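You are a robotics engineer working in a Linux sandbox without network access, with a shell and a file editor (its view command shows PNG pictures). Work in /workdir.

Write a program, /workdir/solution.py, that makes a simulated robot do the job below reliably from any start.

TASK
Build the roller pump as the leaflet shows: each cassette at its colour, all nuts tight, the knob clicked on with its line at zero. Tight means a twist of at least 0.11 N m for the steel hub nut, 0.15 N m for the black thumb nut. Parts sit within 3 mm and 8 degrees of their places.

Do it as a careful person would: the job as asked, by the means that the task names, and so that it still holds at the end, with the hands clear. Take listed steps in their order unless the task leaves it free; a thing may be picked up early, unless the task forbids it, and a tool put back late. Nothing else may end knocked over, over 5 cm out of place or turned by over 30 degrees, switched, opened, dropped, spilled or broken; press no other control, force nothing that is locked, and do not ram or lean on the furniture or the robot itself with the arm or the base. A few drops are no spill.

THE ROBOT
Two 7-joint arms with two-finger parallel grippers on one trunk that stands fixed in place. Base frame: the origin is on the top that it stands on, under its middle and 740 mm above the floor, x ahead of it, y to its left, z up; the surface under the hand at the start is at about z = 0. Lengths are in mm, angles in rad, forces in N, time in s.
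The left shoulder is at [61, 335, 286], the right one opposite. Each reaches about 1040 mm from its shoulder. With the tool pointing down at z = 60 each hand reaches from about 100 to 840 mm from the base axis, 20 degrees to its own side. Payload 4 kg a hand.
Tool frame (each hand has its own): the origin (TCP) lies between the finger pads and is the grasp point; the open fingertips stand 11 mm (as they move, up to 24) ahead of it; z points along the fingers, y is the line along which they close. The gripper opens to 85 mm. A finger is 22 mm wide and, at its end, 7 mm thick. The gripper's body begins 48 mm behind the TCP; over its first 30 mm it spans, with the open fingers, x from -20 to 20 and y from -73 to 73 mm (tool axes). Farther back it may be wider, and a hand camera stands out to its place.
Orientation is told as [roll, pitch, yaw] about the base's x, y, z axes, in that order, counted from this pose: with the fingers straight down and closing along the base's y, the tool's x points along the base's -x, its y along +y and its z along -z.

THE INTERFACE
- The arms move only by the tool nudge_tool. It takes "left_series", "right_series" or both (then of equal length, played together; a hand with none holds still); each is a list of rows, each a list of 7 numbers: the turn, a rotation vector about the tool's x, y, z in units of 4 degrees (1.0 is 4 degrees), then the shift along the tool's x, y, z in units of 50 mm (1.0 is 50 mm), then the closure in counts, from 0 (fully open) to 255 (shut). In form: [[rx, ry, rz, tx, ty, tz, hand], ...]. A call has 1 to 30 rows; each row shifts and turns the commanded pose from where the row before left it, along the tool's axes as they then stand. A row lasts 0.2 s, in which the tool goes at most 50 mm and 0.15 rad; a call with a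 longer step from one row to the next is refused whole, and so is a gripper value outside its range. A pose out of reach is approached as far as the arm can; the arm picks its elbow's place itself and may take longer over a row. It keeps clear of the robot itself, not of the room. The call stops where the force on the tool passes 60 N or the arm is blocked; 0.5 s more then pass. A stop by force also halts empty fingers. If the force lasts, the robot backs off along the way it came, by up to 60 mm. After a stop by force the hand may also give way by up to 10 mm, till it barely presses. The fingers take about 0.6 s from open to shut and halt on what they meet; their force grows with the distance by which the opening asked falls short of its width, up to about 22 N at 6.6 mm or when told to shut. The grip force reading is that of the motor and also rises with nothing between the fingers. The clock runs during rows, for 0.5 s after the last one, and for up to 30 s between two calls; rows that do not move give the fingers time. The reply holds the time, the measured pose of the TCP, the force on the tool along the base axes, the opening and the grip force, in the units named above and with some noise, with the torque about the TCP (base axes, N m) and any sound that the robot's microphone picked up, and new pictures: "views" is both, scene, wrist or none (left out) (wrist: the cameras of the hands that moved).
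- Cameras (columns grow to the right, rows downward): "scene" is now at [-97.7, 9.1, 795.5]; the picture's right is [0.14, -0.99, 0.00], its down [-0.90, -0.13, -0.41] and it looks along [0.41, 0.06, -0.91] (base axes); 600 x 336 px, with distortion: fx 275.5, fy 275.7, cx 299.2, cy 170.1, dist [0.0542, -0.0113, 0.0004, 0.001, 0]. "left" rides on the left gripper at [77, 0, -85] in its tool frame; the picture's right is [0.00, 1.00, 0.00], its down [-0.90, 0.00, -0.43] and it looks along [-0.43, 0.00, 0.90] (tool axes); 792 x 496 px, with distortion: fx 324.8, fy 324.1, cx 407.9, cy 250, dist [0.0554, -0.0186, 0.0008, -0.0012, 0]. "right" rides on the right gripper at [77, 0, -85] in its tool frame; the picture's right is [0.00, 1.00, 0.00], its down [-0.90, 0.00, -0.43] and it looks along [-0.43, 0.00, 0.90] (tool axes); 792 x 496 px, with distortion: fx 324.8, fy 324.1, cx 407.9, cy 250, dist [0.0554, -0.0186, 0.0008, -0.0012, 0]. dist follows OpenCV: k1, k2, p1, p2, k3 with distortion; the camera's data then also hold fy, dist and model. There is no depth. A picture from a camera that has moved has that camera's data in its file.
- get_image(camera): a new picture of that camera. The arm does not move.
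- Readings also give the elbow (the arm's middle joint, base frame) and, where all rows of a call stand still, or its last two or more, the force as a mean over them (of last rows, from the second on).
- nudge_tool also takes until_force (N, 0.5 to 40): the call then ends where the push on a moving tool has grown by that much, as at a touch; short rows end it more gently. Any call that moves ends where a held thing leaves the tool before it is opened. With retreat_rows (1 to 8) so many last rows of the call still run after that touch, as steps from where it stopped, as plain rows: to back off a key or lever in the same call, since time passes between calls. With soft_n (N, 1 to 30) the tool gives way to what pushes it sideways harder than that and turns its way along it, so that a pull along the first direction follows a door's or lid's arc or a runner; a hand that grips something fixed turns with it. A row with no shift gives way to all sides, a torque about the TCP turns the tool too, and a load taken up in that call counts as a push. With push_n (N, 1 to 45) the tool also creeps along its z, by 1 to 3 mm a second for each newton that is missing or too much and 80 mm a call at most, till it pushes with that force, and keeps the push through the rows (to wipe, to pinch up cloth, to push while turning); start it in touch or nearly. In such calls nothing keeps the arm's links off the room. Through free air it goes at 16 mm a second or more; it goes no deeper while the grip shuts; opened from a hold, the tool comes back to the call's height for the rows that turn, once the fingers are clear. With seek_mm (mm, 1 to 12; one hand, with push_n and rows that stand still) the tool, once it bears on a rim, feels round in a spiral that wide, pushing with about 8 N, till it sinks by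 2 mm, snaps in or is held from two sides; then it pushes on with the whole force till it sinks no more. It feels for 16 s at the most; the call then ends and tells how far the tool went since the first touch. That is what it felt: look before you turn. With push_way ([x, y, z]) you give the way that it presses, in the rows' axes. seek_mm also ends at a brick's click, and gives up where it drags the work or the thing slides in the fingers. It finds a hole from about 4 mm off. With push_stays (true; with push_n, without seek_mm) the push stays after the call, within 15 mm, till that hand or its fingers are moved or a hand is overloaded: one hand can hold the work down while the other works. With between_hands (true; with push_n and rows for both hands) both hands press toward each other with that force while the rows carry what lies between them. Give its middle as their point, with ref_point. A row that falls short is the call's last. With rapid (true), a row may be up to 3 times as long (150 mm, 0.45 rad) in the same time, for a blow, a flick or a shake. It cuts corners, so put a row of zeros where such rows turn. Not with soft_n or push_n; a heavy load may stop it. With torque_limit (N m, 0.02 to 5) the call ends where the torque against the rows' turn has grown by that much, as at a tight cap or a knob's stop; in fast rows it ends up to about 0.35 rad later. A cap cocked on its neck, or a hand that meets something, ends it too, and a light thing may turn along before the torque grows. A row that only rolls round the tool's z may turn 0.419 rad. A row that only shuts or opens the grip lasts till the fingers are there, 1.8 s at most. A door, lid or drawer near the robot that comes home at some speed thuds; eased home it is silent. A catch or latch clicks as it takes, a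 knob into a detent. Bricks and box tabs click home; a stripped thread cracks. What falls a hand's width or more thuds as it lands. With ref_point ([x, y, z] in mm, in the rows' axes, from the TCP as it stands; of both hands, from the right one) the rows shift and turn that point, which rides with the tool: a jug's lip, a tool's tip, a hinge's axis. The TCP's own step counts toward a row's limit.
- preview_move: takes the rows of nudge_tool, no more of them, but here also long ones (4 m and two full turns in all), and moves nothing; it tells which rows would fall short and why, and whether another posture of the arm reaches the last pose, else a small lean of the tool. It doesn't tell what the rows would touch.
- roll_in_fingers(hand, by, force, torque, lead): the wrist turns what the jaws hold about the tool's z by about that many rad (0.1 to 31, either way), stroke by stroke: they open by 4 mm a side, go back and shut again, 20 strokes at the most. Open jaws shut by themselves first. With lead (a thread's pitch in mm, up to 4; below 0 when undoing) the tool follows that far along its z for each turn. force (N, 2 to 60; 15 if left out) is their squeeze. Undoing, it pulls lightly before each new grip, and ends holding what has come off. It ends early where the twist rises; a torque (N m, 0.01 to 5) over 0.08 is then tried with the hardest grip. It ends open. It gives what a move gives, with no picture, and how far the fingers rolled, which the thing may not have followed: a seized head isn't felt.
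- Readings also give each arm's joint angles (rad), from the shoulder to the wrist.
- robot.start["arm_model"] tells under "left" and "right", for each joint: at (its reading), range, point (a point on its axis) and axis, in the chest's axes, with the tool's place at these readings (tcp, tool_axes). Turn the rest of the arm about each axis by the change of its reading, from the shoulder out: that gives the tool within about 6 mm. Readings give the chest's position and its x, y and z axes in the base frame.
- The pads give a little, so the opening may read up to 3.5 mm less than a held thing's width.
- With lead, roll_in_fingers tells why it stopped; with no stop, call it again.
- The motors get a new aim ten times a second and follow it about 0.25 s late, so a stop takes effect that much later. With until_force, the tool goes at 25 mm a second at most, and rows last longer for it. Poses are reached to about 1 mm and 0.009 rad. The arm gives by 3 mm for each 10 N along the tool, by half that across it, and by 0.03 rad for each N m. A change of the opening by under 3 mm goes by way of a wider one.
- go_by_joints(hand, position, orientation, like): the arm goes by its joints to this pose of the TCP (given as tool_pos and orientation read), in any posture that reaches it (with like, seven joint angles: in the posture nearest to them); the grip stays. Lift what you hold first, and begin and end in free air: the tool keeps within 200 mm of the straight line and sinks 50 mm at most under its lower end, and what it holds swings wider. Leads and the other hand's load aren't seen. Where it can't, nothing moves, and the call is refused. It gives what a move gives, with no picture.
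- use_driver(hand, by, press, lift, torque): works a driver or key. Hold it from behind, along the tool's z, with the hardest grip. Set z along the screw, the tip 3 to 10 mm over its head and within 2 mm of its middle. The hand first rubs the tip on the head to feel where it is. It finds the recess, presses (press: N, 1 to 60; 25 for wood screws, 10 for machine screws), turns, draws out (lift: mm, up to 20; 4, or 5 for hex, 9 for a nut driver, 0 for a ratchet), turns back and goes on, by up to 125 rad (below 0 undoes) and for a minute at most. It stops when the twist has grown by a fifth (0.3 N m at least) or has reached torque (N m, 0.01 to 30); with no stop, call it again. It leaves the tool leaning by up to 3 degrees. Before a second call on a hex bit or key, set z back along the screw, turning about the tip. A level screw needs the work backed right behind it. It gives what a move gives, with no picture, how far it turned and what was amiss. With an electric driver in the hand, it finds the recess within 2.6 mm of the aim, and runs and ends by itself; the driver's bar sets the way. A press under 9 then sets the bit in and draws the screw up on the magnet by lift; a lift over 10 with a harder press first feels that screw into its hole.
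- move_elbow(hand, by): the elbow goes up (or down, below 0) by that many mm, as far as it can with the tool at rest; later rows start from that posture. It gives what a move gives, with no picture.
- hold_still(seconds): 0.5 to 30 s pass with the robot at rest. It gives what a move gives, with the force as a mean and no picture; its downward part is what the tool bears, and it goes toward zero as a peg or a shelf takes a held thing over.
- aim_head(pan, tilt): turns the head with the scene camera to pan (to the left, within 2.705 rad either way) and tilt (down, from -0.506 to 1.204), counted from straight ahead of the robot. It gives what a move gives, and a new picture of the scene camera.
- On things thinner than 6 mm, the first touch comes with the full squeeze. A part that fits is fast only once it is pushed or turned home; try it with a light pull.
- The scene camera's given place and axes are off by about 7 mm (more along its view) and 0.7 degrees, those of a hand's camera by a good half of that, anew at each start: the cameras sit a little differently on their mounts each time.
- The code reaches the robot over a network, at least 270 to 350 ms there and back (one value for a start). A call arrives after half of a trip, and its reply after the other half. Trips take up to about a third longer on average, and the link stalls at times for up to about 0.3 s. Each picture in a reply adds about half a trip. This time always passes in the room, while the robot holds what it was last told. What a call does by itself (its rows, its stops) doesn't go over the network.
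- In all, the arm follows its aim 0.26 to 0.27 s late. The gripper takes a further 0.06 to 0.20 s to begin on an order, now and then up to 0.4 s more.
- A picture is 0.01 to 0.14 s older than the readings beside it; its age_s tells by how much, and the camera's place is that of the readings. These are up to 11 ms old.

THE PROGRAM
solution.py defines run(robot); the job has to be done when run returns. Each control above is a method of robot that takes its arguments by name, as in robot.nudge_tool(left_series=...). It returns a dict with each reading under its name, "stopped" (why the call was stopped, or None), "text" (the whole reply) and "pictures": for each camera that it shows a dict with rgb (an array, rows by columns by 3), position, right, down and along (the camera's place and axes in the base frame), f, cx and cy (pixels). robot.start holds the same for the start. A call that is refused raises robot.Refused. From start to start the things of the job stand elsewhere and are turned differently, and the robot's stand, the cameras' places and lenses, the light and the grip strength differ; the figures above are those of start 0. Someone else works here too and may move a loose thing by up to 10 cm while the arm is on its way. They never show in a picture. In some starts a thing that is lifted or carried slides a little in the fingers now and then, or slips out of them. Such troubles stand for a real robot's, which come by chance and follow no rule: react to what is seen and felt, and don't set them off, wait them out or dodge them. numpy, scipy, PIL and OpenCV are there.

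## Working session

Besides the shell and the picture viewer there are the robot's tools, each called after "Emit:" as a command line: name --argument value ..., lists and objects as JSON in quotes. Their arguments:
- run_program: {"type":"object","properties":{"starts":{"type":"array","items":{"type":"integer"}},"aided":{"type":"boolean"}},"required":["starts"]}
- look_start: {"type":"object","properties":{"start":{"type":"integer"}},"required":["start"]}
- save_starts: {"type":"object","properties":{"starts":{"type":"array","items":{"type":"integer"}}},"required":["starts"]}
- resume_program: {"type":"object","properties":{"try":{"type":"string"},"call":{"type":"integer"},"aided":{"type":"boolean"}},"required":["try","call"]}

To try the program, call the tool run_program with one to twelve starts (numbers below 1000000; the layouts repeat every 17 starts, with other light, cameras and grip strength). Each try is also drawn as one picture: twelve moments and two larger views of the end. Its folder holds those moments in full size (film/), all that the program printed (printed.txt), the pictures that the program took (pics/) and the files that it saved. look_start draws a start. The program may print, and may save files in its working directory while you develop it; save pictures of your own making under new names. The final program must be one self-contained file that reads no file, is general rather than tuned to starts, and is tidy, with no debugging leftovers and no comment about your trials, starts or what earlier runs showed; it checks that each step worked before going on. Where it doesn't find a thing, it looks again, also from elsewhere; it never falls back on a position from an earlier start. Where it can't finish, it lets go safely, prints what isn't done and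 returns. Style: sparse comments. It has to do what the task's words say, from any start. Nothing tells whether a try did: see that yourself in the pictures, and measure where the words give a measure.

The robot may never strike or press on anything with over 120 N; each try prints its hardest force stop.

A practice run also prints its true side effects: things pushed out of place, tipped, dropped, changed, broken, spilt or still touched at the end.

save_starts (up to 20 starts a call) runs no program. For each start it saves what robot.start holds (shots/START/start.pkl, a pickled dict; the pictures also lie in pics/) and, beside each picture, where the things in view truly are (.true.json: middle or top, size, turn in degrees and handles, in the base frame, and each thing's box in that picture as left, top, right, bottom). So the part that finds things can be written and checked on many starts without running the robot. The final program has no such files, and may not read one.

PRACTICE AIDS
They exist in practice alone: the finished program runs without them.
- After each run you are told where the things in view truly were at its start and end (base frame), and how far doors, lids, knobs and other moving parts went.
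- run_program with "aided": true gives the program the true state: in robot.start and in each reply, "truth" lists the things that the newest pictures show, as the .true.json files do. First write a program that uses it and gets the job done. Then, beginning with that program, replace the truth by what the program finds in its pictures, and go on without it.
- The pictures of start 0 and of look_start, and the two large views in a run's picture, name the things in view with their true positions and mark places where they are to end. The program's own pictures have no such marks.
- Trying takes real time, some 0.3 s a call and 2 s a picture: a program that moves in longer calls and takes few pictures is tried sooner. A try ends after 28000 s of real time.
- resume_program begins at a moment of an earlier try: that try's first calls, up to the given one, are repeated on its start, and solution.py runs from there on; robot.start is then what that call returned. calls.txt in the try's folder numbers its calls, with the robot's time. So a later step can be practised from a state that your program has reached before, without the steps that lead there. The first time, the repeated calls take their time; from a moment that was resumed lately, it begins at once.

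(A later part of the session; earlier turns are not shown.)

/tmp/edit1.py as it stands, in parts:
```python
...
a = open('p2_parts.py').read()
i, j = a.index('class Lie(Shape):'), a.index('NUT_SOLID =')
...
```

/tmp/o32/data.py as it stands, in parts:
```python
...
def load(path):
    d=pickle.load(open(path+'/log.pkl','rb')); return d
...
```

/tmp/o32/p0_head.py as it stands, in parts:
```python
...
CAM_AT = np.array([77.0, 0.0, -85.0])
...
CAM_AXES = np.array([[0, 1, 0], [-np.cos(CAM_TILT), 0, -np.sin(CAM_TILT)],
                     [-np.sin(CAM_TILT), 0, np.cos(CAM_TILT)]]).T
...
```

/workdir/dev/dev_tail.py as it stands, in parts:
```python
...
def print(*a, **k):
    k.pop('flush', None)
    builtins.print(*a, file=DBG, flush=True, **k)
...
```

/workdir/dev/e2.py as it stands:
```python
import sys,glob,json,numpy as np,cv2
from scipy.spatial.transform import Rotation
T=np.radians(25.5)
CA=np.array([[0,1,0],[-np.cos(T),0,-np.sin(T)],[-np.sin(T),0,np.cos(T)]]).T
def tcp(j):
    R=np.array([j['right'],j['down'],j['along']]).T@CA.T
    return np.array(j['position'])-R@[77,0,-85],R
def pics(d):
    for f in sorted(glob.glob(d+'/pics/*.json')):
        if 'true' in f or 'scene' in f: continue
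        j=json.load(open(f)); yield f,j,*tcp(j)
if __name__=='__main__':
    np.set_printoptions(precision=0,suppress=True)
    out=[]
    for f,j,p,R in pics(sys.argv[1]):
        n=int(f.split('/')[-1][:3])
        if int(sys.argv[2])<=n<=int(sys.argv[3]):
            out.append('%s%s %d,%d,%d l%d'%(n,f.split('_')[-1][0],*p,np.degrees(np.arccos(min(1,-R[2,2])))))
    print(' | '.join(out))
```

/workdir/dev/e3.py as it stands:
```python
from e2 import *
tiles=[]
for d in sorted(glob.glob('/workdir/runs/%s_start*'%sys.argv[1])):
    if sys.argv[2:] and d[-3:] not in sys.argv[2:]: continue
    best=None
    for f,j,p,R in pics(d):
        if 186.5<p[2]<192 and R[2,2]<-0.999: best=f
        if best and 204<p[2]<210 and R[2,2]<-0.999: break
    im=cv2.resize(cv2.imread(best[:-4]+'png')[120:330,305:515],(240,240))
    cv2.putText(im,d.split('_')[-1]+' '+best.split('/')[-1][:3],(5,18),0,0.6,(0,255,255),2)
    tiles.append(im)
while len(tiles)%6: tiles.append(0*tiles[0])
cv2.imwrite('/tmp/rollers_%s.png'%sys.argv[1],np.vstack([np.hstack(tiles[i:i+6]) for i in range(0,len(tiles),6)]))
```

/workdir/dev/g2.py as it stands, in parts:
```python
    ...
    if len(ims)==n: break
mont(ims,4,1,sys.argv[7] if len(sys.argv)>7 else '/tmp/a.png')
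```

Emit:
run_program --starts '[236,237,238,239,240,241,242,243,244,245,246,247]' --aided false

```text
start 236: the program ran to its end; ended at 1247 s after 413 calls; force stops 0; side effects: none; picture: runs/038_start236/film.png
truly, at the start (base frame, mm): pump rotor middle [371.0, 182.0, 16.0], turned 101.0 degrees; pump roller middle [209.0, 143.0, 9.0], turned 34.0 degrees; pump roller middle [214.0, 295.0, 9.0], turned 137.0 degrees; pump roller middle [169.0, 205.0, 9.0], turned -74.0 degrees; pump roller middle [323.0, 410.0, 9.0], turned -27.0 degrees; rotor plate middle [145.0, 129.0, 7.0], turned 81.0 degrees; blue hose cassette middle [107.0, -70.0, 18.0], turned -109.0 degrees; orange hose cassette middle [111.0, -196.0, 18.0], turned 82.0 degrees; pump guard middle [321.0, -191.0, 16.0], turned -101.0 degrees; steel hub nut middle [339.0, 293.0, 7.0], turned -76.0 degrees; black thumb nut middle [279.0, -366.0, 7.0], turned -136.0 degrees; black thumb nut middle [386.0, -315.0, 7.0], turned -173.0 degrees; speed knob middle [393.0, 261.0, 9.0], turned 153.0 degrees; leaflet middle [531.0, 5.0, 133.0], turned -89.0 degrees; pump drive middle [273.0, 0.0, 54.0], turned -90.0 degrees; guard rest middle [321.0, -191.0, 7.0], turned -101.0 degrees
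truly, at the end (base frame, mm): pump rotor middle [290.0, 0.0, 77.0], turned 176.0 degrees; pump roller middle [311.0, -2.0, 79.0], turned -44.0 degrees; rotor plate middle [290.0, 0.0, 96.0], turned -4.0 degrees; blue hose cassette middle [290.0, 37.0, 78.0], turned 90.0 degrees; orange hose cassette middle [290.0, -37.0, 78.0], turned -90.0 degrees; pump guard middle [290.0, 1.0, 99.0], turned -90.0 degrees; steel hub nut middle [290.0, 0.0, 110.0], turned -24.0 degrees; black thumb nut middle [291.0, -54.0, 109.0], turned 24.0 degrees; black thumb nut middle [290.0, 54.0, 109.0], turned -41.0 degrees; speed knob middle [224.0, -48.0, 70.0], turned -90.0 degrees
The pump is built.

start 237: the program ran to its end; ended at 1259 s after 416 calls; force stops 0; side effects: none; picture: runs/038_start237/film.png
truly, at the start (base frame, mm): pump rotor middle [324.0, 78.0, 16.0], turned -101.0 degrees; pump roller middle [250.0, 141.0, 9.0], turned 104.0 degrees; pump roller middle [297.0, -71.0, 9.0], turned 17.0 degrees; pump roller middle [349.0, 195.0, 9.0], turned -98.0 degrees; rotor plate middle [137.0, -115.0, 7.0], turned -119.0 degrees; blue hose cassette middle [240.0, -354.0, 18.0], turned 116.0 degrees; pump guard middle [376.0, -380.0, 16.0], turned -77.0 degrees; steel hub nut middle [361.0, -67.0, 7.0], turned -123.0 degrees; black thumb nut middle [294.0, -535.0, 7.0], turned 81.0 degrees; black thumb nut middle [377.0, -550.0, 7.0], turned 137.0 degrees; speed knob middle [443.0, 151.0, 9.0], turned 33.0 degrees; leaflet middle [556.0, -222.0, 133.0], turned -92.0 degrees; guard rest middle [376.0, -380.0, 7.0], turned -77.0 degrees; pump drive middle [323.0, -200.0, 54.0], turned -90.0 degrees
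truly, at the end (base frame, mm): pump rotor middle [340.0, -201.0, 77.0], turned 180.0 degrees; pump roller middle [319.0, -201.0, 79.0], turned -74.0 degrees; pump roller middle [361.0, -201.0, 79.0], turned 112.0 degrees; rotor plate middle [340.0, -201.0, 96.0], turned -90.0 degrees; blue hose cassette middle [341.0, -164.0, 78.0], turned 90.0 degrees; orange hose cassette middle [340.0, -238.0, 78.0], turned -91.0 degrees; pump guard middle [340.0, -200.0, 99.0], turned 89.0 degrees; steel hub nut middle [340.0, -201.0, 110.0], turned -55.0 degrees; black thumb nut middle [341.0, -147.0, 109.0], turned -124.0 degrees; black thumb nut middle [339.0, -255.0, 109.0], turned -85.0 degrees; speed knob middle [273.0, -248.0, 70.0], turned -91.0 degrees; leaflet middle [556.0, -222.0, 133.0], turned -92.0 degrees; guard rest middle [376.0, -380.0, 7.0], turned -77.0 degrees; pump drive middle [323.0, -200.0, 54.0], turned -91.0 degrees
Trying again: the left hand was stopped: stopped in row 1 (left hand): the held thing left the tool; the commanded pose is now the measured one
The pump is built.

start 238: the program ran to its end; ended at 1234 s after 376 calls; force stops 0; side effects: none; picture: runs/038_start238/film.png
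truly, at the start (base frame, mm): pump rotor middle [334.0, 426.0, 16.0], turned -30.0 degrees; pump roller middle [223.0, 76.0, 9.0], turned -108.0 degrees; pump roller middle [132.0, 201.0, 9.0], turned -133.0 degrees; pump roller middle [329.0, 203.0, 9.0], turned 66.0 degrees; pump roller middle [285.0, 273.0, 9.0], turned -23.0 degrees; rotor plate middle [485.0, 399.0, 7.0], turned 79.0 degrees; blue hose cassette middle [162.0, -47.0, 18.0], turned 67.0 degrees; orange hose cassette middle [81.0, -200.0, 18.0], turned 23.0 degrees; pump guard middle [325.0, -185.0, 16.0], turned -72.0 degrees; steel hub nut middle [390.0, 249.0, 7.0], turned 104.0 degrees; black thumb nut middle [347.0, -297.0, 7.0], turned -173.0 degrees; black thumb nut middle [439.0, -360.0, 7.0], turned -42.0 degrees; speed knob middle [507.0, 288.0, 9.0], turned -46.0 degrees; pump drive middle [323.0, 0.0, 54.0], turned -90.0 degrees; leaflet middle [566.0, -59.0, 133.0], turned -94.0 degrees; guard rest middle [325.0, -185.0, 7.0], turned -72.0 degrees
truly, at the end (base frame, mm): pump rotor middle [340.0, 0.0, 77.0], turned 180.0 degrees; pump roller middle [361.0, 0.0, 79.0], turned 95.0 degrees; rotor plate middle [341.0, 0.0, 96.0], turned 1.0 degrees; blue hose cassette middle [341.0, 37.0, 78.0], turned 90.0 degrees; orange hose cassette middle [340.0, -37.0, 78.0], turned -90.0 degrees; pump guard middle [340.0, 0.0, 99.0], turned 90.0 degrees; steel hub nut middle [340.0, 0.0, 110.0], turned 166.0 degrees; black thumb nut middle [340.0, 54.0, 109.0], turned -37.0 degrees; black thumb nut middle [340.0, -54.0, 109.0], turned 68.0 degrees; speed knob middle [274.0, -48.0, 70.0], turned -90.0 degrees; leaflet middle [566.0, -59.0, 133.0], turned -94.0 degrees
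Trying again: no free way for the right hand
Trying again: the left hand was stopped: stopped in row 5 (left hand): the held thing left the tool; the commanded pose is now the measured one
The pump is built.

start 239: the program ran to its end; ended at 1426 s after 480 calls; force stops 0; side effects: none; picture: runs/038_start239/film.png
truly, at the start (base frame, mm): pump rotor middle [153.0, 151.0, 16.0], turned -70.0 degrees; pump roller middle [339.0, 161.0, 9.0], turned 99.0 degrees; pump roller middle [367.0, 197.0, 9.0], turned -90.0 degrees; rotor plate middle [259.0, 88.0, 7.0], turned 123.0 degrees; blue hose cassette middle [199.0, -208.0, 18.0], turned 160.0 degrees; orange hose cassette middle [-10.0, -206.0, 18.0], turned -35.0 degrees; pump guard middle [301.0, -234.0, 16.0], turned -83.0 degrees; steel hub nut middle [345.0, 73.0, 7.0], turned -25.0 degrees; black thumb nut middle [226.0, -330.0, 7.0], turned 168.0 degrees; black thumb nut middle [384.0, -436.0, 7.0], turned -100.0 degrees; speed knob middle [393.0, 336.0, 9.0], turned -11.0 degrees; leaflet middle [535.0, -101.0, 133.0], turned -103.0 degrees; pump drive middle [273.0, -50.0, 54.0], turned -90.0 degrees; guard rest middle [301.0, -234.0, 7.0], turned -83.0 degrees
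truly, at the end (base frame, mm): pump rotor middle [291.0, -51.0, 77.0], turned -86.0 degrees; pump roller middle [311.0, -50.0, 79.0], turned -153.0 degrees; rotor plate middle [291.0, -51.0, 96.0], turned -175.0 degrees; blue hose cassette middle [291.0, -14.0, 78.0], turned 88.0 degrees; orange hose cassette middle [290.0, -87.0, 78.0], turned -90.0 degrees; pump guard middle [290.0, -51.0, 99.0], turned -91.0 degrees; steel hub nut middle [291.0, -51.0, 110.0], turned -48.0 degrees; black thumb nut middle [290.0, -105.0, 109.0], turned -55.0 degrees; black thumb nut middle [291.0, 3.0, 109.0], turned 57.0 degrees; speed knob middle [224.0, -98.0, 70.0], turned -91.0 degrees; leaflet middle [534.0, -101.0, 133.0], turned -104.0 degrees
Trying again: the right hand was stopped: stopped in row 1 (right hand): the held thing left the tool; the commanded pose is now the measured one
The pump is built.

start 240: the program ran to its end; ended at 1343 s after 452 calls; force stops 0; side effects: none; picture: runs/038_start240/film.png
truly, at the start (base frame, mm): pump rotor middle [409.0, 125.0, 16.0], turned 89.0 degrees; pump roller middle [356.0, 9.0, 9.0], turned 78.0 degrees; pump roller middle [340.0, 82.0, 9.0], turned -146.0 degrees; pump roller middle [216.0, 79.0, 9.0], turned -40.0 degrees; pump roller middle [384.0, 47.0, 9.0], turned -45.0 degrees; rotor plate middle [254.0, -351.0, 7.0], turned -171.0 degrees; blue hose cassette middle [159.0, -313.0, 18.0], turned 1.0 degrees; pump guard middle [382.0, -367.0, 16.0], turned -94.0 degrees; steel hub nut middle [376.0, -59.0, 7.0], turned 43.0 degrees; black thumb nut middle [285.0, -464.0, 7.0], turned -19.0 degrees; black thumb nut middle [353.0, -515.0, 7.0], turned -114.0 degrees; speed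 knob middle [483.0, 127.0, 9.0], turned -88.0 degrees; leaflet middle [573.0, -330.0, 133.0], turned -76.0 degrees; guard rest middle [382.0, -367.0, 7.0], turned -94.0 degrees; pump drive middle [323.0, -200.0, 54.0], turned -90.0 degrees
truly, at the end (base frame, mm): pump rotor middle [340.0, -200.0, 77.0], turned 2.0 degrees; pump roller middle [361.0, -199.0, 79.0], turned 41.0 degrees; rotor plate middle [340.0, -200.0, 96.0], turned -88.0 degrees; blue hose cassette middle [340.0, -164.0, 78.0], turned 90.0 degrees; orange hose cassette middle [340.0, -237.0, 78.0], turned -90.0 degrees; pump guard middle [340.0, -200.0, 99.0], turned 90.0 degrees; steel hub nut middle [340.0, -200.0, 110.0], turned 124.0 degrees; black thumb nut middle [340.0, -254.0, 109.0], turned 116.0 degrees; black thumb nut middle [340.0, -146.0, 109.0], turned 26.0 degrees; speed knob middle [274.0, -248.0, 70.0], turned -90.0 degrees; leaflet middle [573.0, -330.0, 133.0], turned -76.0 degrees; guard rest middle [382.0, -367.0, 7.0], turned -94.0 degrees; pump drive middle [323.0, -200.0, 54.0], turned -90.0 degrees
Trying again: the blue cassette is not where it was
Trying again: the left hand was stopped: stopped in row 26 (left hand): the held thing left the tool; the commanded pose is now the measured one
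The pump is built.

start 241: the program ran to its end; ended at 1320 s after 438 calls; force stops 0; side effects: none; picture: runs/038_start241/film.png
truly, at the start (base frame, mm): pump rotor middle [369.0, 409.0, 16.0], turned 10.0 degrees; pump roller middle [281.0, 181.0, 9.0], turned -63.0 degrees; pump roller middle [197.0, 294.0, 9.0], turned -71.0 degrees; pump roller middle [217.0, 252.0, 9.0], turned -94.0 degrees; pump roller middle [216.0, 149.0, 9.0], turned -58.0 degrees; rotor plate middle [125.0, 209.0, 7.0], turned 121.0 degrees; blue hose cassette middle [80.0, -125.0, 18.0], turned -137.0 degrees; orange hose cassette middle [196.0, -350.0, 18.0], turned 16.0 degrees; pump guard middle [299.0, -250.0, 16.0], turned -103.0 degrees; steel hub nut middle [384.0, 198.0, 7.0], turned -107.0 degrees; black thumb nut middle [280.0, -356.0, 7.0], turned 165.0 degrees; black thumb nut middle [484.0, -373.0, 7.0], turned -156.0 degrees; speed knob middle [395.0, 253.0, 9.0], turned -18.0 degrees; pump drive middle [323.0, 0.0, 54.0], turned -90.0 degrees; leaflet middle [599.0, -48.0, 133.0], turned -105.0 degrees; guard rest middle [299.0, -250.0, 7.0], turned -103.0 degrees
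truly, at the end (base frame, mm): pump rotor middle [341.0, 0.0, 77.0], turned -88.0 degrees; pump roller middle [361.0, 1.0, 79.0], turned -32.0 degrees; pump roller middle [320.0, -1.0, 79.0], turned 103.0 degrees; rotor plate middle [341.0, 0.0, 96.0], turned -88.0 degrees; blue hose cassette middle [340.0, 37.0, 78.0], turned 90.0 degrees; orange hose cassette middle [341.0, -37.0, 78.0], turned -90.0 degrees; pump guard middle [340.0, 0.0, 99.0], turned -90.0 degrees; steel hub nut middle [341.0, 0.0, 110.0], turned -1.0 degrees; black thumb nut middle [341.0, -54.0, 109.0], turned -68.0 degrees; black thumb nut middle [341.0, 54.0, 109.0], turned -17.0 degrees; speed knob middle [275.0, -48.0, 70.0], turned -90.0 degrees; leaflet middle [599.0, -48.0, 133.0], turned -105.0 degrees
Trying again: the rotor is not where it was
Trying again: no free way for the right hand
The pump is built.

start 242: the program ran to its end; ended at 1366 s after 470 calls; force stops 0; side effects: none; picture: runs/038_start242/film.png
truly, at the start (base frame, mm): pump rotor middle [392.0, 178.0, 16.0], turned 116.0 degrees; pump roller middle [307.0, 83.0, 9.0], turned 121.0 degrees; pump roller middle [129.0, 172.0, 9.0], turned -19.0 degrees; pump roller middle [203.0, 44.0, 9.0], turned -119.0 degrees; pump roller middle [318.0, 4.0, 9.0], turned 40.0 degrees; rotor plate middle [128.0, -104.0, 7.0], turned 115.0 degrees; blue hose cassette middle [105.0, -220.0, 18.0], turned -70.0 degrees; orange hose cassette middle [188.0, -351.0, 18.0], turned 78.0 degrees; pump guard middle [341.0, -343.0, 16.0], turned -99.0 degrees; steel hub nut middle [232.0, 4.0, 7.0], turned -96.0 degrees; black thumb nut middle [218.0, -426.0, 7.0], turned -65.0 degrees; black thumb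 nut middle [488.0, -382.0, 7.0], turned -120.0 degrees; speed knob middle [328.0, 264.0, 9.0], turned 11.0 degrees; leaflet middle [536.0, -110.0, 133.0], turned -101.0 degrees; pump drive middle [273.0, -150.0, 54.0], turned -90.0 degrees; guard rest middle [341.0, -343.0, 7.0], turned -99.0 degrees
truly, at the end (base frame, mm): pump rotor middle [290.0, -150.0, 77.0], turned 86.0 degrees; pump roller middle [310.0, -151.0, 79.0], turned -64.0 degrees; pump roller middle [269.0, -149.0, 79.0], turned -25.0 degrees; rotor plate middle [290.0, -150.0, 96.0], turned 87.0 degrees; blue hose cassette middle [290.0, -114.0, 78.0], turned 89.0 degrees; orange hose cassette middle [290.0, -187.0, 78.0], turned -90.0 degrees; pump guard middle [290.0, -150.0, 99.0], turned -90.0 degrees; steel hub nut middle [290.0, -150.0, 110.0], turned 39.0 degrees; black thumb nut middle [290.0, -204.0, 109.0], turned 85.0 degrees; black thumb nut middle [290.0, -96.0, 109.0], turned 157.0 degrees; speed knob middle [224.0, -198.0, 70.0], turned -90.0 degrees; leaflet middle [536.0, -110.0, 133.0], turned -101.0 degrees; guard rest middle [341.0, -343.0, 7.0], turned -99.0 degrees
Trying again: the right hand was stopped: stopped in row 5 (right hand): the held thing left the tool; the commanded pose is now the measured one
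Trying again: no free way for the right hand
The pump is built.

start 243: the program ran to its end; ended at 1418 s after 467 calls; force stops 0; side effects: none; picture: runs/038_start243/film.png
truly, at the start (base frame, mm): pump rotor middle [316.0, 393.0, 16.0], turned -3.0 degrees; pump roller middle [262.0, 220.0, 9.0], turned -4.0 degrees; pump roller middle [207.0, 276.0, 9.0], turned -29.0 degrees; pump roller middle [364.0, 237.0, 9.0], turned 16.0 degrees; pump roller middle [428.0, 324.0, 9.0], turned -175.0 degrees; rotor plate middle [170.0, -25.0, 7.0], turned -132.0 degrees; blue hose cassette middle [49.0, -200.0, 18.0], turned -23.0 degrees; orange hose cassette middle [254.0, -378.0, 18.0], turned 6.0 degrees; pump guard middle [337.0, -199.0, 16.0], turned -76.0 degrees; steel hub nut middle [411.0, 244.0, 7.0], turned 134.0 degrees; black thumb nut middle [392.0, -329.0, 7.0], turned 177.0 degrees; black thumb nut middle [479.0, -412.0, 7.0], turned 144.0 degrees; speed knob middle [486.0, 257.0, 9.0], turned -126.0 degrees; pump drive middle [323.0, 0.0, 54.0], turned -90.0 degrees; leaflet middle [579.0, -91.0, 133.0], turned -72.0 degrees; guard rest middle [337.0, -199.0, 7.0], turned -76.0 degrees
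truly, at the end (base frame, mm): pump rotor middle [340.0, -1.0, 77.0], turned -90.0 degrees; pump roller middle [361.0, -1.0, 79.0], turned -148.0 degrees; rotor plate middle [340.0, 0.0, 96.0], turned -90.0 degrees; blue hose cassette middle [340.0, 36.0, 78.0], turned 90.0 degrees; orange hose cassette middle [340.0, -38.0, 78.0], turned -89.0 degrees; pump guard middle [341.0, 0.0, 99.0], turned -90.0 degrees; steel hub nut middle [341.0, 0.0, 110.0], turned -164.0 degrees; black thumb nut middle [340.0, 54.0, 109.0], turned -38.0 degrees; black thumb nut middle [341.0, -54.0, 109.0], turned -87.0 degrees; speed knob middle [275.0, -48.0, 70.0], turned -90.0 degrees; leaflet middle [579.0, -91.0, 133.0], turned -72.0 degrees
Trying again: the right hand was stopped: stopped in row 1 (right hand): the held thing left the tool; the commanded pose is now the measured one
The pump is built.

start 244: the program ran to its end; ended at 1812 s after 592 calls; force stops 0; side effects: none; picture: runs/038_start244/film.png
truly, at the start (base frame, mm): pump rotor middle [300.0, 285.0, 16.0], turned -77.0 degrees; pump roller middle [121.0, 128.0, 9.0], turned 72.0 degrees; pump roller middle [319.0, 60.0, 9.0], turned -11.0 degrees; rotor plate middle [191.0, 0.0, 7.0], turned -137.0 degrees; blue hose cassette middle [174.0, -332.0, 18.0], turned -120.0 degrees; orange hose cassette middle [-7.0, -449.0, 18.0], turned 27.0 degrees; pump guard middle [315.0, -323.0, 16.0], turned -71.0 degrees; steel hub nut middle [402.0, 117.0, 7.0], turned 15.0 degrees; black thumb nut middle [239.0, -511.0, 7.0], turned 41.0 degrees; black thumb nut middle [293.0, -453.0, 7.0], turned 0.0 degrees; speed knob middle [430.0, 212.0, 9.0], turned 178.0 degrees; leaflet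 middle [505.0, -212.0, 133.0], turned -92.0 degrees; pump drive middle [273.0, -150.0, 54.0], turned -90.0 degrees; guard rest middle [315.0, -323.0, 7.0], turned -71.0 degrees
truly, at the end (base frame, mm): pump rotor middle [290.0, -150.0, 77.0], turned -91.0 degrees; pump roller middle [311.0, -151.0, 79.0], turned -178.0 degrees; rotor plate middle [291.0, -150.0, 96.0], turned 179.0 degrees; blue hose cassette middle [291.0, -113.0, 78.0], turned 90.0 degrees; orange hose cassette middle [290.0, -188.0, 78.0], turned -90.0 degrees; pump guard middle [290.0, -150.0, 99.0], turned -90.0 degrees; steel hub nut middle [290.0, -150.0, 110.0], turned -26.0 degrees; black thumb nut middle [290.0, -204.0, 109.0], turned -164.0 degrees; black thumb nut middle [290.0, -96.0, 109.0], turned 174.0 degrees; speed knob middle [224.0, -198.0, 70.0], turned -90.0 degrees; leaflet middle [505.0, -212.0, 133.0], turned -92.0 degrees
Trying again: the left hand was stopped: stopped in row 5 (left hand): the held thing left the tool; the commanded pose is now the measured one
Trying again: the right hand was stopped: stopped in row 19 (right hand): the held thing left the tool; the commanded pose is now the measured one
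Trying again: the guard is not where it was
Trying again: the left hand was stopped: stopped in row 5 (left hand): the held thing left the tool; the commanded pose is now the measured one
The pump is built.

start 245: the program ran to its end; ended at 1288 s after 417 calls; force stops 0; side effects: none; picture: runs/038_start245/film.png
truly, at the start (base frame, mm): pump rotor middle [132.0, 158.0, 16.0], turned -25.0 degrees; pump roller middle [69.0, 164.0, 9.0], turned -78.0 degrees; pump roller middle [106.0, 249.0, 9.0], turned -46.0 degrees; pump roller middle [273.0, 229.0, 9.0], turned 14.0 degrees; pump roller middle [274.0, 155.0, 9.0], turned 99.0 degrees; rotor plate middle [386.0, 319.0, 7.0], turned 21.0 degrees; blue hose cassette middle [266.0, -207.0, 18.0], turned 22.0 degrees; orange hose cassette middle [92.0, -210.0, 18.0], turned -24.0 degrees; pump guard middle [405.0, -212.0, 16.0], turned -93.0 degrees; steel hub nut middle [265.0, 115.0, 7.0], turned 119.0 degrees; black thumb nut middle [296.0, -304.0, 7.0], turned 94.0 degrees; black thumb nut middle [486.0, -271.0, 7.0], turned 121.0 degrees; speed knob middle [317.0, 353.0, 9.0], turned 94.0 degrees; pump drive middle [323.0, 0.0, 54.0], turned -90.0 degrees; leaflet middle [547.0, 103.0, 133.0], turned -91.0 degrees; guard rest middle [405.0, -212.0, 7.0], turned -93.0 degrees
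truly, at the end (base frame, mm): pump rotor middle [340.0, 0.0, 77.0], turned -85.0 degrees; pump roller middle [320.0, -2.0, 79.0], turned 119.0 degrees; pump roller middle [361.0, 1.0, 79.0], turned -168.0 degrees; rotor plate middle [340.0, 0.0, 96.0], turned 5.0 degrees; blue hose cassette middle [340.0, 36.0, 78.0], turned 90.0 degrees; orange hose cassette middle [341.0, -38.0, 78.0], turned -90.0 degrees; pump guard middle [340.0, 0.0, 99.0], turned -90.0 degrees; steel hub nut middle [340.0, 0.0, 110.0], turned -164.0 degrees; black thumb nut middle [340.0, -54.0, 109.0], turned -172.0 degrees; black thumb nut middle [340.0, 54.0, 109.0], turned -112.0 degrees; speed knob middle [274.0, -48.0, 70.0], turned -90.0 degrees; leaflet middle [547.0, 103.0, 133.0], turned -91.0 degrees; guard rest middle [405.0, -212.0, 7.0], turned -93.0 degrees
Trying again: the roller is not where it was
The pump is built.

start 246: the program ran to its end; ended at 1941 s after 735 calls; force stops 0; side effects: rp nut1 on the floor; picture: runs/038_start246/film.png
truly, at the start (base frame, mm): pump rotor middle [130.0, -54.0, 16.0], turned 62.0 degrees; pump roller middle [124.0, 262.0, 9.0], turned 15.0 degrees; pump roller middle [264.0, 79.0, 9.0], turned -117.0 degrees; pump roller middle [286.0, 183.0, 9.0], turned -120.0 degrees; rotor plate middle [382.0, 277.0, 7.0], turned 119.0 degrees; blue hose cassette middle [205.0, -203.0, 18.0], turned 83.0 degrees; orange hose cassette middle [85.0, -213.0, 18.0], turned 72.0 degrees; pump guard middle [312.0, -240.0, 16.0], turned -85.0 degrees; steel hub nut middle [221.0, 135.0, 7.0], turned 154.0 degrees; black thumb nut middle [247.0, -319.0, 7.0], turned -20.0 degrees; black thumb nut middle [340.0,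 -380.0, 7.0], turned 175.0 degrees; speed knob middle [306.0, 237.0, 9.0], turned 178.0 degrees; leaflet middle [520.0, -77.0, 133.0], turned -73.0 degrees; guard rest middle [312.0, -240.0, 7.0], turned -85.0 degrees; pump drive middle [273.0, -50.0, 54.0], turned -90.0 degrees
truly, at the end (base frame, mm): pump rotor middle [290.0, -50.0, 77.0], turned -176.0 degrees; pump roller middle [311.0, -48.0, 79.0], turned -86.0 degrees; rotor plate middle [290.0, -50.0, 96.0], turned 94.0 degrees; blue hose cassette middle [290.0, -13.0, 78.0], turned 91.0 degrees; orange hose cassette middle [290.0, -87.0, 78.0], turned -90.0 degrees; pump guard middle [290.0, -49.0, 99.0], turned -90.0 degrees; steel hub nut middle [290.0, -50.0, 110.0], turned -93.0 degrees; black thumb nut middle [290.0, 4.0, 109.0], turned 74.0 degrees; speed knob middle [306.0, 237.0, 9.0], turned 178.0 degrees; leaflet middle [520.0, -77.0, 133.0], turned -73.0 degrees; guard rest middle [340.0, -256.0, 7.0], turned -93.0 degrees
Trying again: the left hand was stopped: stopped in row 11 (left hand): the held thing left the tool; the commanded pose is now the measured one
Trying again: the hub nut is not where it was
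Trying again: the right hand was stopped: stopped in row 14 (right hand): the held thing left the tool; the commanded pose is now the measured one
Trying again: the fingers met something at the thumb nut
Trying again: the thumb nut was not gripped
Trying again: the fingers met something at the thumb nut
Trying again: the thumb nut was not gripped
Trying again: the thumb nut is not where it was
Trying again: the thumb nut was not gripped
Trying again: the thumb nut is not where it was
Trying again: the thumb nut does not lie as it seemed to
Trying again: the fingers met something at the thumb nut
Trying again: the thumb nut is not where it was
Trying again: the thumb nut is not where it was
Trying again: the thumb nut was not gripped
Cannot go on: too many tries
Not fitted, or not tight: thumb nut, knob

start 247: the program ran to its end; ended at 1253 s after 385 calls; force stops 0; side effects: none; picture: runs/038_start247/film.png
truly, at the start (base frame, mm): pump rotor middle [298.0, -20.0, 16.0], turned -31.0 degrees; pump roller middle [183.0, 117.0, 9.0], turned -163.0 degrees; pump roller middle [281.0, 96.0, 9.0], turned 139.0 degrees; pump roller middle [278.0, 175.0, 9.0], turned 62.0 degrees; rotor plate middle [133.0, 3.0, 7.0], turned 83.0 degrees; blue hose cassette middle [275.0, -377.0, 18.0], turned 136.0 degrees; pump guard middle [374.0, -403.0, 16.0], turned -93.0 degrees; steel hub nut middle [380.0, 46.0, 7.0], turned -106.0 degrees; black thumb nut middle [321.0, -529.0, 7.0], turned -145.0 degrees; black thumb nut middle [474.0, -485.0, 7.0], turned 153.0 degrees; speed knob middle [433.0, 168.0, 9.0], turned -108.0 degrees; leaflet middle [564.0, -190.0, 133.0], turned -77.0 degrees; pump drive middle [323.0, -200.0, 54.0], turned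 -90.0 degrees; guard rest middle [374.0, -403.0, 7.0], turned -93.0 degrees
truly, at the end (base frame, mm): pump rotor middle [340.0, -200.0, 77.0], turned 1.0 degrees; pump roller middle [360.0, -199.0, 79.0], turned -69.0 degrees; rotor plate middle [340.0, -200.0, 96.0], turned 91.0 degrees; blue hose cassette middle [340.0, -163.0, 78.0], turned 90.0 degrees; orange hose cassette middle [339.0, -237.0, 78.0], turned -90.0 degrees; pump guard middle [340.0, -200.0, 99.0], turned 90.0 degrees; steel hub nut middle [340.0, -200.0, 110.0], turned 3.0 degrees; black thumb nut middle [340.0, -146.0, 109.0], turned -1.0 degrees; black thumb nut middle [340.0, -254.0, 109.0], turned -116.0 degrees; speed knob middle [274.0, -248.0, 70.0], turned -90.0 degrees; leaflet middle [564.0, -190.0, 133.0], turned -77.0 degrees; guard rest middle [374.0, -403.0, 7.0], turned -93.0 degrees; pump drive middle [323.0, -200.0, 54.0], turned -90.0 degrees
The pump is built.
```

```bash
cd /workdir; md5sum solution.py dev/final_v3.py; cd dev; cat e1.py | head -n 30; export OMP_NUM_THREADS=1 OPENBLAS_NUM_THREADS=1; python e1.py 038; python e3.py 038; ls -la /tmp/ends_038.png /tmp/rollers_038.png
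```

```text
13b31e5cd51cffaf6b1449206986d49a  solution.py
13b31e5cd51cffaf6b1449206986d49a  dev/final_v3.py
import sys,glob,json,numpy as np,cv2
tiles=[]
for d in sorted(glob.glob('/workdir/runs/%s_start*'%sys.argv[1])):
    f=sorted(glob.glob(d+'/pics/*.png'))[-1]
    im=cv2.imread(f)[0:400,160:660].copy()
    cv2.putText(im,d.split('_')[-1]+' '+f.split('/')[-1],(5,18),0,0.6,(0,255,255),2)
    tiles.append(im)
while len(tiles)%4: tiles.append(0*tiles[0])
cv2.imwrite('/tmp/ends_%s.png'%sys.argv[1],np.vstack([np.hstack(tiles[i:i+4]) for i in range(0,len(tiles),4)]))
-rw-r--r-- 1 agent agent 2792021 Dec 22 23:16 /tmp/ends_038.png
-rw-r--r-- 1 agent agent  923822 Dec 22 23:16 /tmp/rollers_038.png
```

View /workdir/runs/038_start246/film.png

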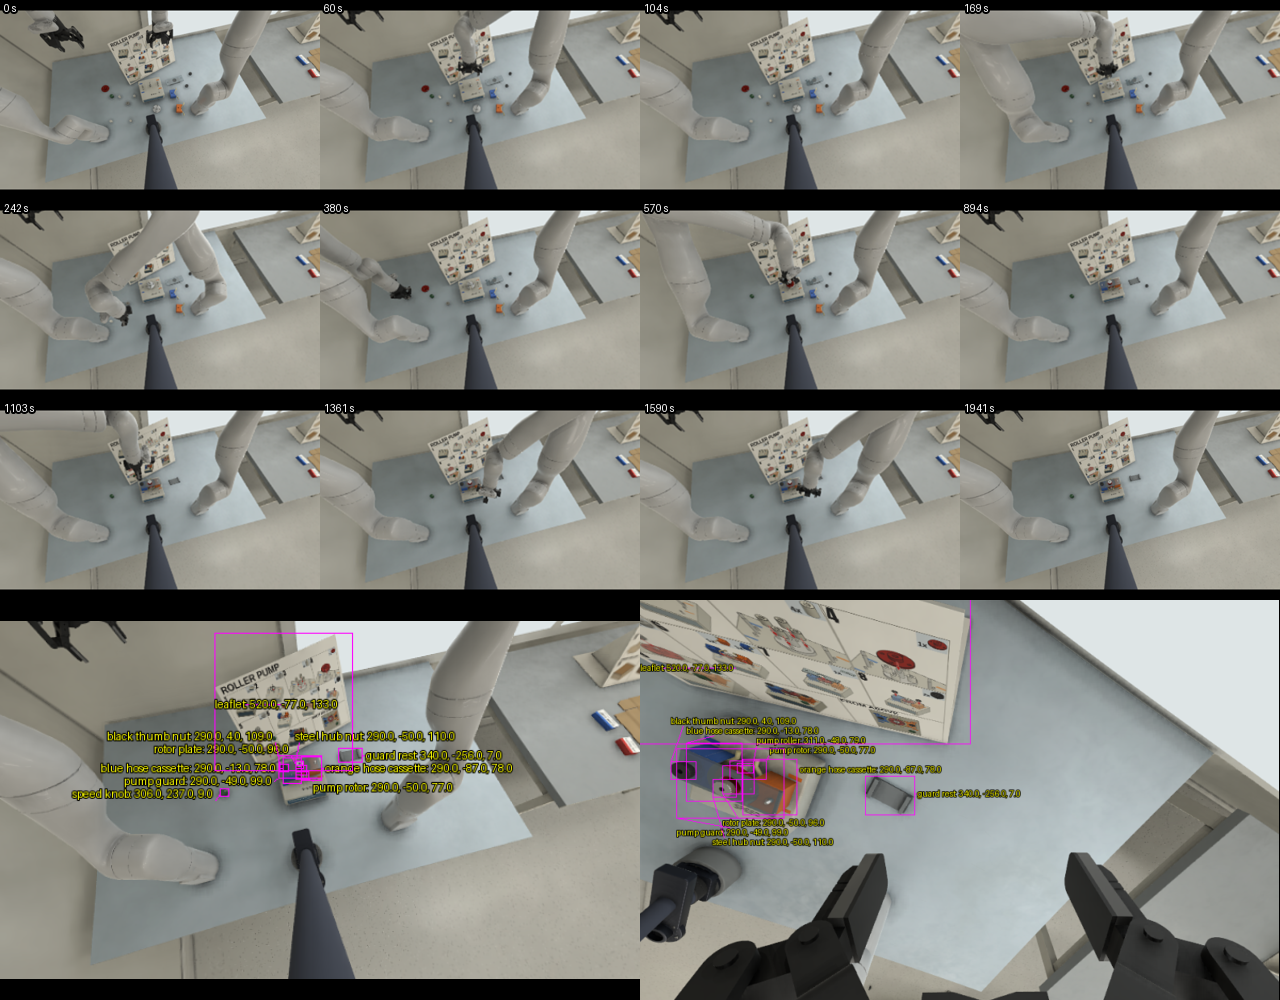

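View /tmp/ends_038.png

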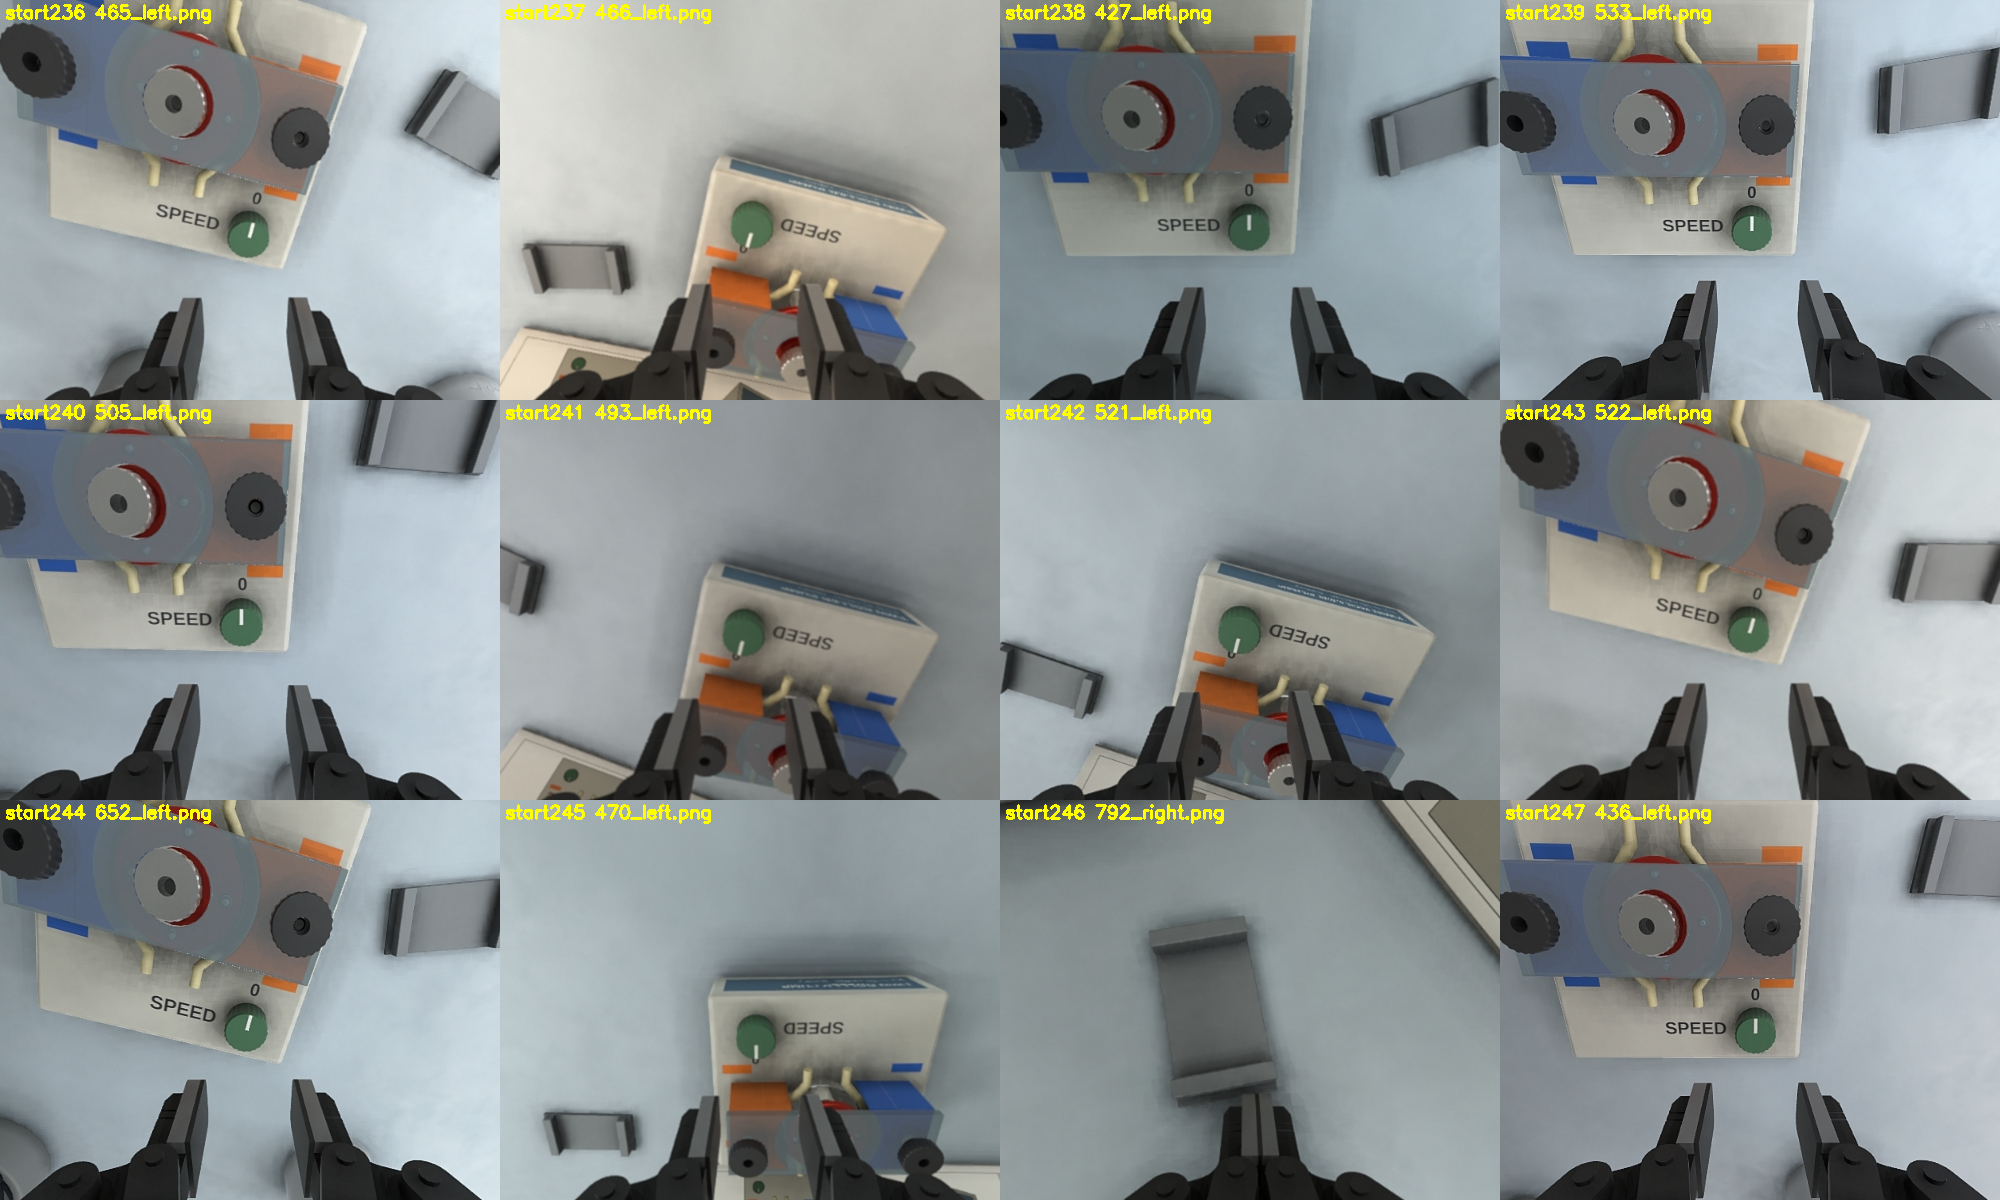

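View /tmp/rollers_038.png

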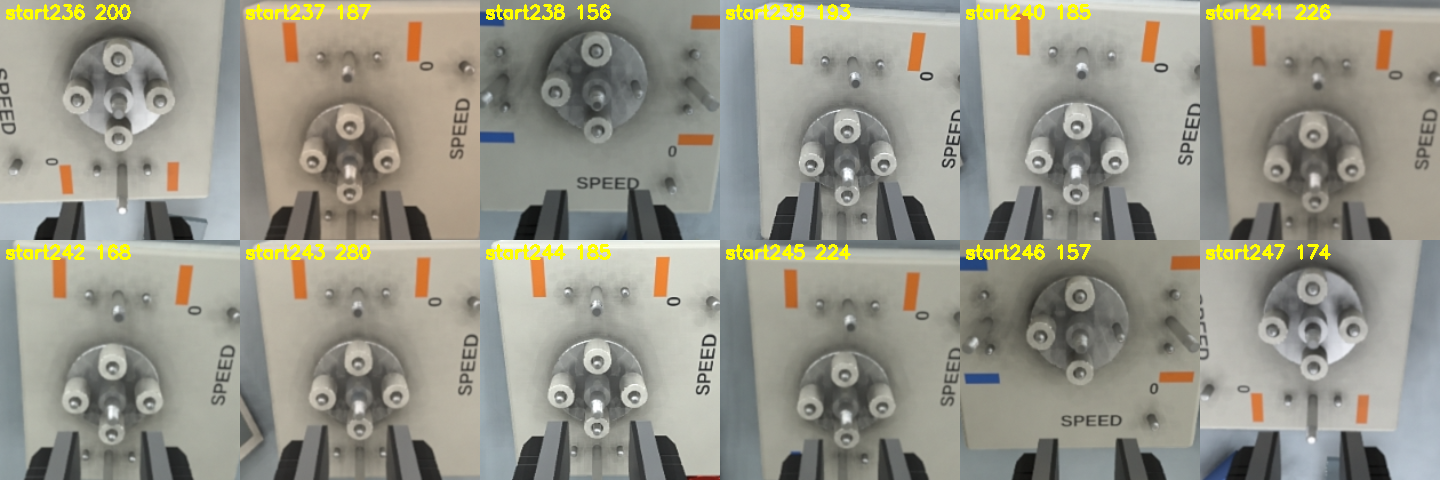

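```bash
cd /workdir/dev; cat > h4.py <<'EOF'
from pv import *
d='../runs/038_start246'
rows=[]
for f in sorted(glob.glob(d+'/pics/*.json')):
    if 'true' in f or 'scene' in f: continue
    n=int(f.split('/')[-1][:3]); j=json.load(open(f)); R=np.array([j['right'],j['down'],j['along']]).T@CAM_AXES.T
    p=np.array(j['position'])-R@CAM_AT
    if n>380: rows.append('%d%s(%d,%d,%d)'%(n,f.split('_')[-1][0],*p))
print(' '.join(rows))
EOF
python h4.py; cat e2.py
```

```text
382r(313,-240,137) 384r(312,-240,50) 389r(311,-241,30) 392r(290,-50,160) 399r(291,-51,140) 405r(292,-51,206) 408r(339,-380,128) 410r(341,-381,48) 414r(339,-380,26) 420r(310,-52,248) 422r(307,-274,109) 424r(305,-271,107) 428r(305,-273,108) 432l(244,-317,127) 434l(248,-318,47) 439l(247,-319,27) 442l(292,2,166) 448l(290,2,138) 459l(289,3,221) 469r(342,-317,117) 471r(343,-318,117) 473r(343,-317,118) 475r(344,-254,120) 478r(345,-287,50) 484r(338,-239,109) 486r(351,-287,44) 491r(350,-301,28) 498l(473,254,314) 500l(244,66,315) 502l(380,329,314) 505r(454,-399,313) 508r(286,-558,313) 510r(374,-272,313) 512r(246,-70,315) 514r(256,-53,250) 516r(344,-247,117) 518r(341,-243,115) 520r(343,-246,117) 522r(343,-312,117) 524r(344,-312,117) 526r(345,-312,118) 528r(345,-386,120) 530r(343,-353,50) 541r(342,-415,99) 543r(340,-358,42) 548r(344,-340,24) 554r(365,-340,249) 556r(155,-549,117) 558r(157,-548,118) 560r(157,-549,118) 562r(167,-140,120) 567r(168,-140,117) 569r(168,-139,118) 571r(342,-359,251) 573r(211,165,113) 575r(212,165,117) 577r(212,164,117) 579r(345,-318,252) 582r(454,-399,313) 584r(286,-555,315) 586r(374,-273,316) 588r(229,95,117) 590r(228,95,117) 593r(230,97,116) 595r(242,-69,315) 597r(329,-312,116) 599r(326,-308,117) 603r(327,-310,118) 605r(340,-374,118) 611l(474,255,314) 613l(244,67,316) 615l(377,329,315) 620r(453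,-400,314) 622r(286,-556,314) 624r(375,-276,313) 626r(243,-69,313) 628r(255,-51,249) 630r(342,-301,118) 632r(345,-301,115) 634r(343,-301,117) 640r(346,-402,99) 642r(345,-348,43) 645r(345,-329,24) 651r(365,-330,248) 653r(171,-144,119) 656r(172,-141,118) 660r(172,-142,118) 662r(346,-304,118) 664r(349,-305,117) 666r(346,-304,117) 668r(348,-366,121) 673r(368,-368,249) 675r(345,-384,248) 677r(350,-345,249) 679r(453,-399,313) 681r(286,-558,314) 683r(375,-275,313) 686r(231,98,119) 690r(232,99,116) 692r(233,99,115) 694r(242,-68,315) 696r(331,-300,117) 698r(328,-302,117) 700r(330,-302,117) 703r(336,-365,121) 709l(475,254,314) 711l(243,67,316) 713l(379,329,313) 717r(454,-399,314) 719r(287,-556,314) 722r(375,-273,313) 724r(243,-69,315) 727r(334,-382,110) 729r(327,-336,47) 736r(328,-328,134) 738r(329,-314,56) 743r(349,-313,246) 745r(340,-302,117) 747r(338,-299,119) 749r(338,-300,119) 752r(348,-291,130) 758l(473,256,314) 760l(244,67,314) 763l(379,329,314) 766r(453,-399,314) 768r(286,-556,314) 770r(374,-276,316) 772r(245,-69,312) 774r(257,-54,249) 776r(344,-289,116) 778r(347,-291,118) 780r(347,-289,118) 784r(347,-378,112) 787r(344,-333,46) 792r(345,-320,26)
import sys,glob,json,numpy as np,cv2
from scipy.spatial.transform import Rotation
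T=np.radians(25.5)
CA=np.array([[0,1,0],[-np.cos(T),0,-np.sin(T)],[-np.sin(T),0,np.cos(T)]]).T
def tcp(j):
    R=np.array([j['right'],j['down'],j['along']]).T@CA.T
    return np.array(j['position'])-R@[77,0,-85],R
def pics(d):
    for f in sorted(glob.glob(d+'/pics/*.json')):
        if 'true' in f or 'scene' in f: continue
        j=json.load(open(f)); yield f,j,*tcp(j)
if __name__=='__main__':
    np.set_printoptions(precision=0,suppress=True)
    out=[]
    for f,j,p,R in pics(sys.argv[1]):
        n=int(f.split('/')[-1][:3])
        if int(sys.argv[2])<=n<=int(sys.argv[3]):
            out.append('%s%s %d,%d,%d l%d'%(n,f.split('_')[-1][0],*p,np.degrees(np.arccos(min(1,-R[2,2])))))
    print(' | '.join(out))
```

```bash
cd /workdir/dev; cat > h5.py <<'EOF'
from e2 import *
tiles=[]
def tile(f,tag):
    im=cv2.imread(f)[0:400,160:660].copy(); cv2.putText(im,tag+' '+f.split('/')[-1],(5,18),0,0.6,(0,255,255),2); tiles.append(cv2.resize(im,(400,320),interpolation=cv2.INTER_AREA))
for s,(x,y),n0 in ((238,(340,0),156),(246,(290,-50),157)):
    fs=[f for f,j,p,R in pics('../runs/038_start%d'%s) if int(f.split('/')[-1][:3])>n0 and np.hypot(p[0]-x,p[1]-y)<30 and p[2]>100]
    for f in fs[1:5]: tile(f[:-5]+'.png',str(s))
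for n in (414,420,422,469,475,478,491,548):
    tile(glob.glob('../runs/038_start246/pics/%d_*.png'%n)[0],'246')
cv2.imwrite('/tmp/a.png',np.vstack([np.hstack(tiles[i:i+4]) for i in range(0,len(tiles),4)]))
EOF
python h5.py
```

```text
(no output)
```

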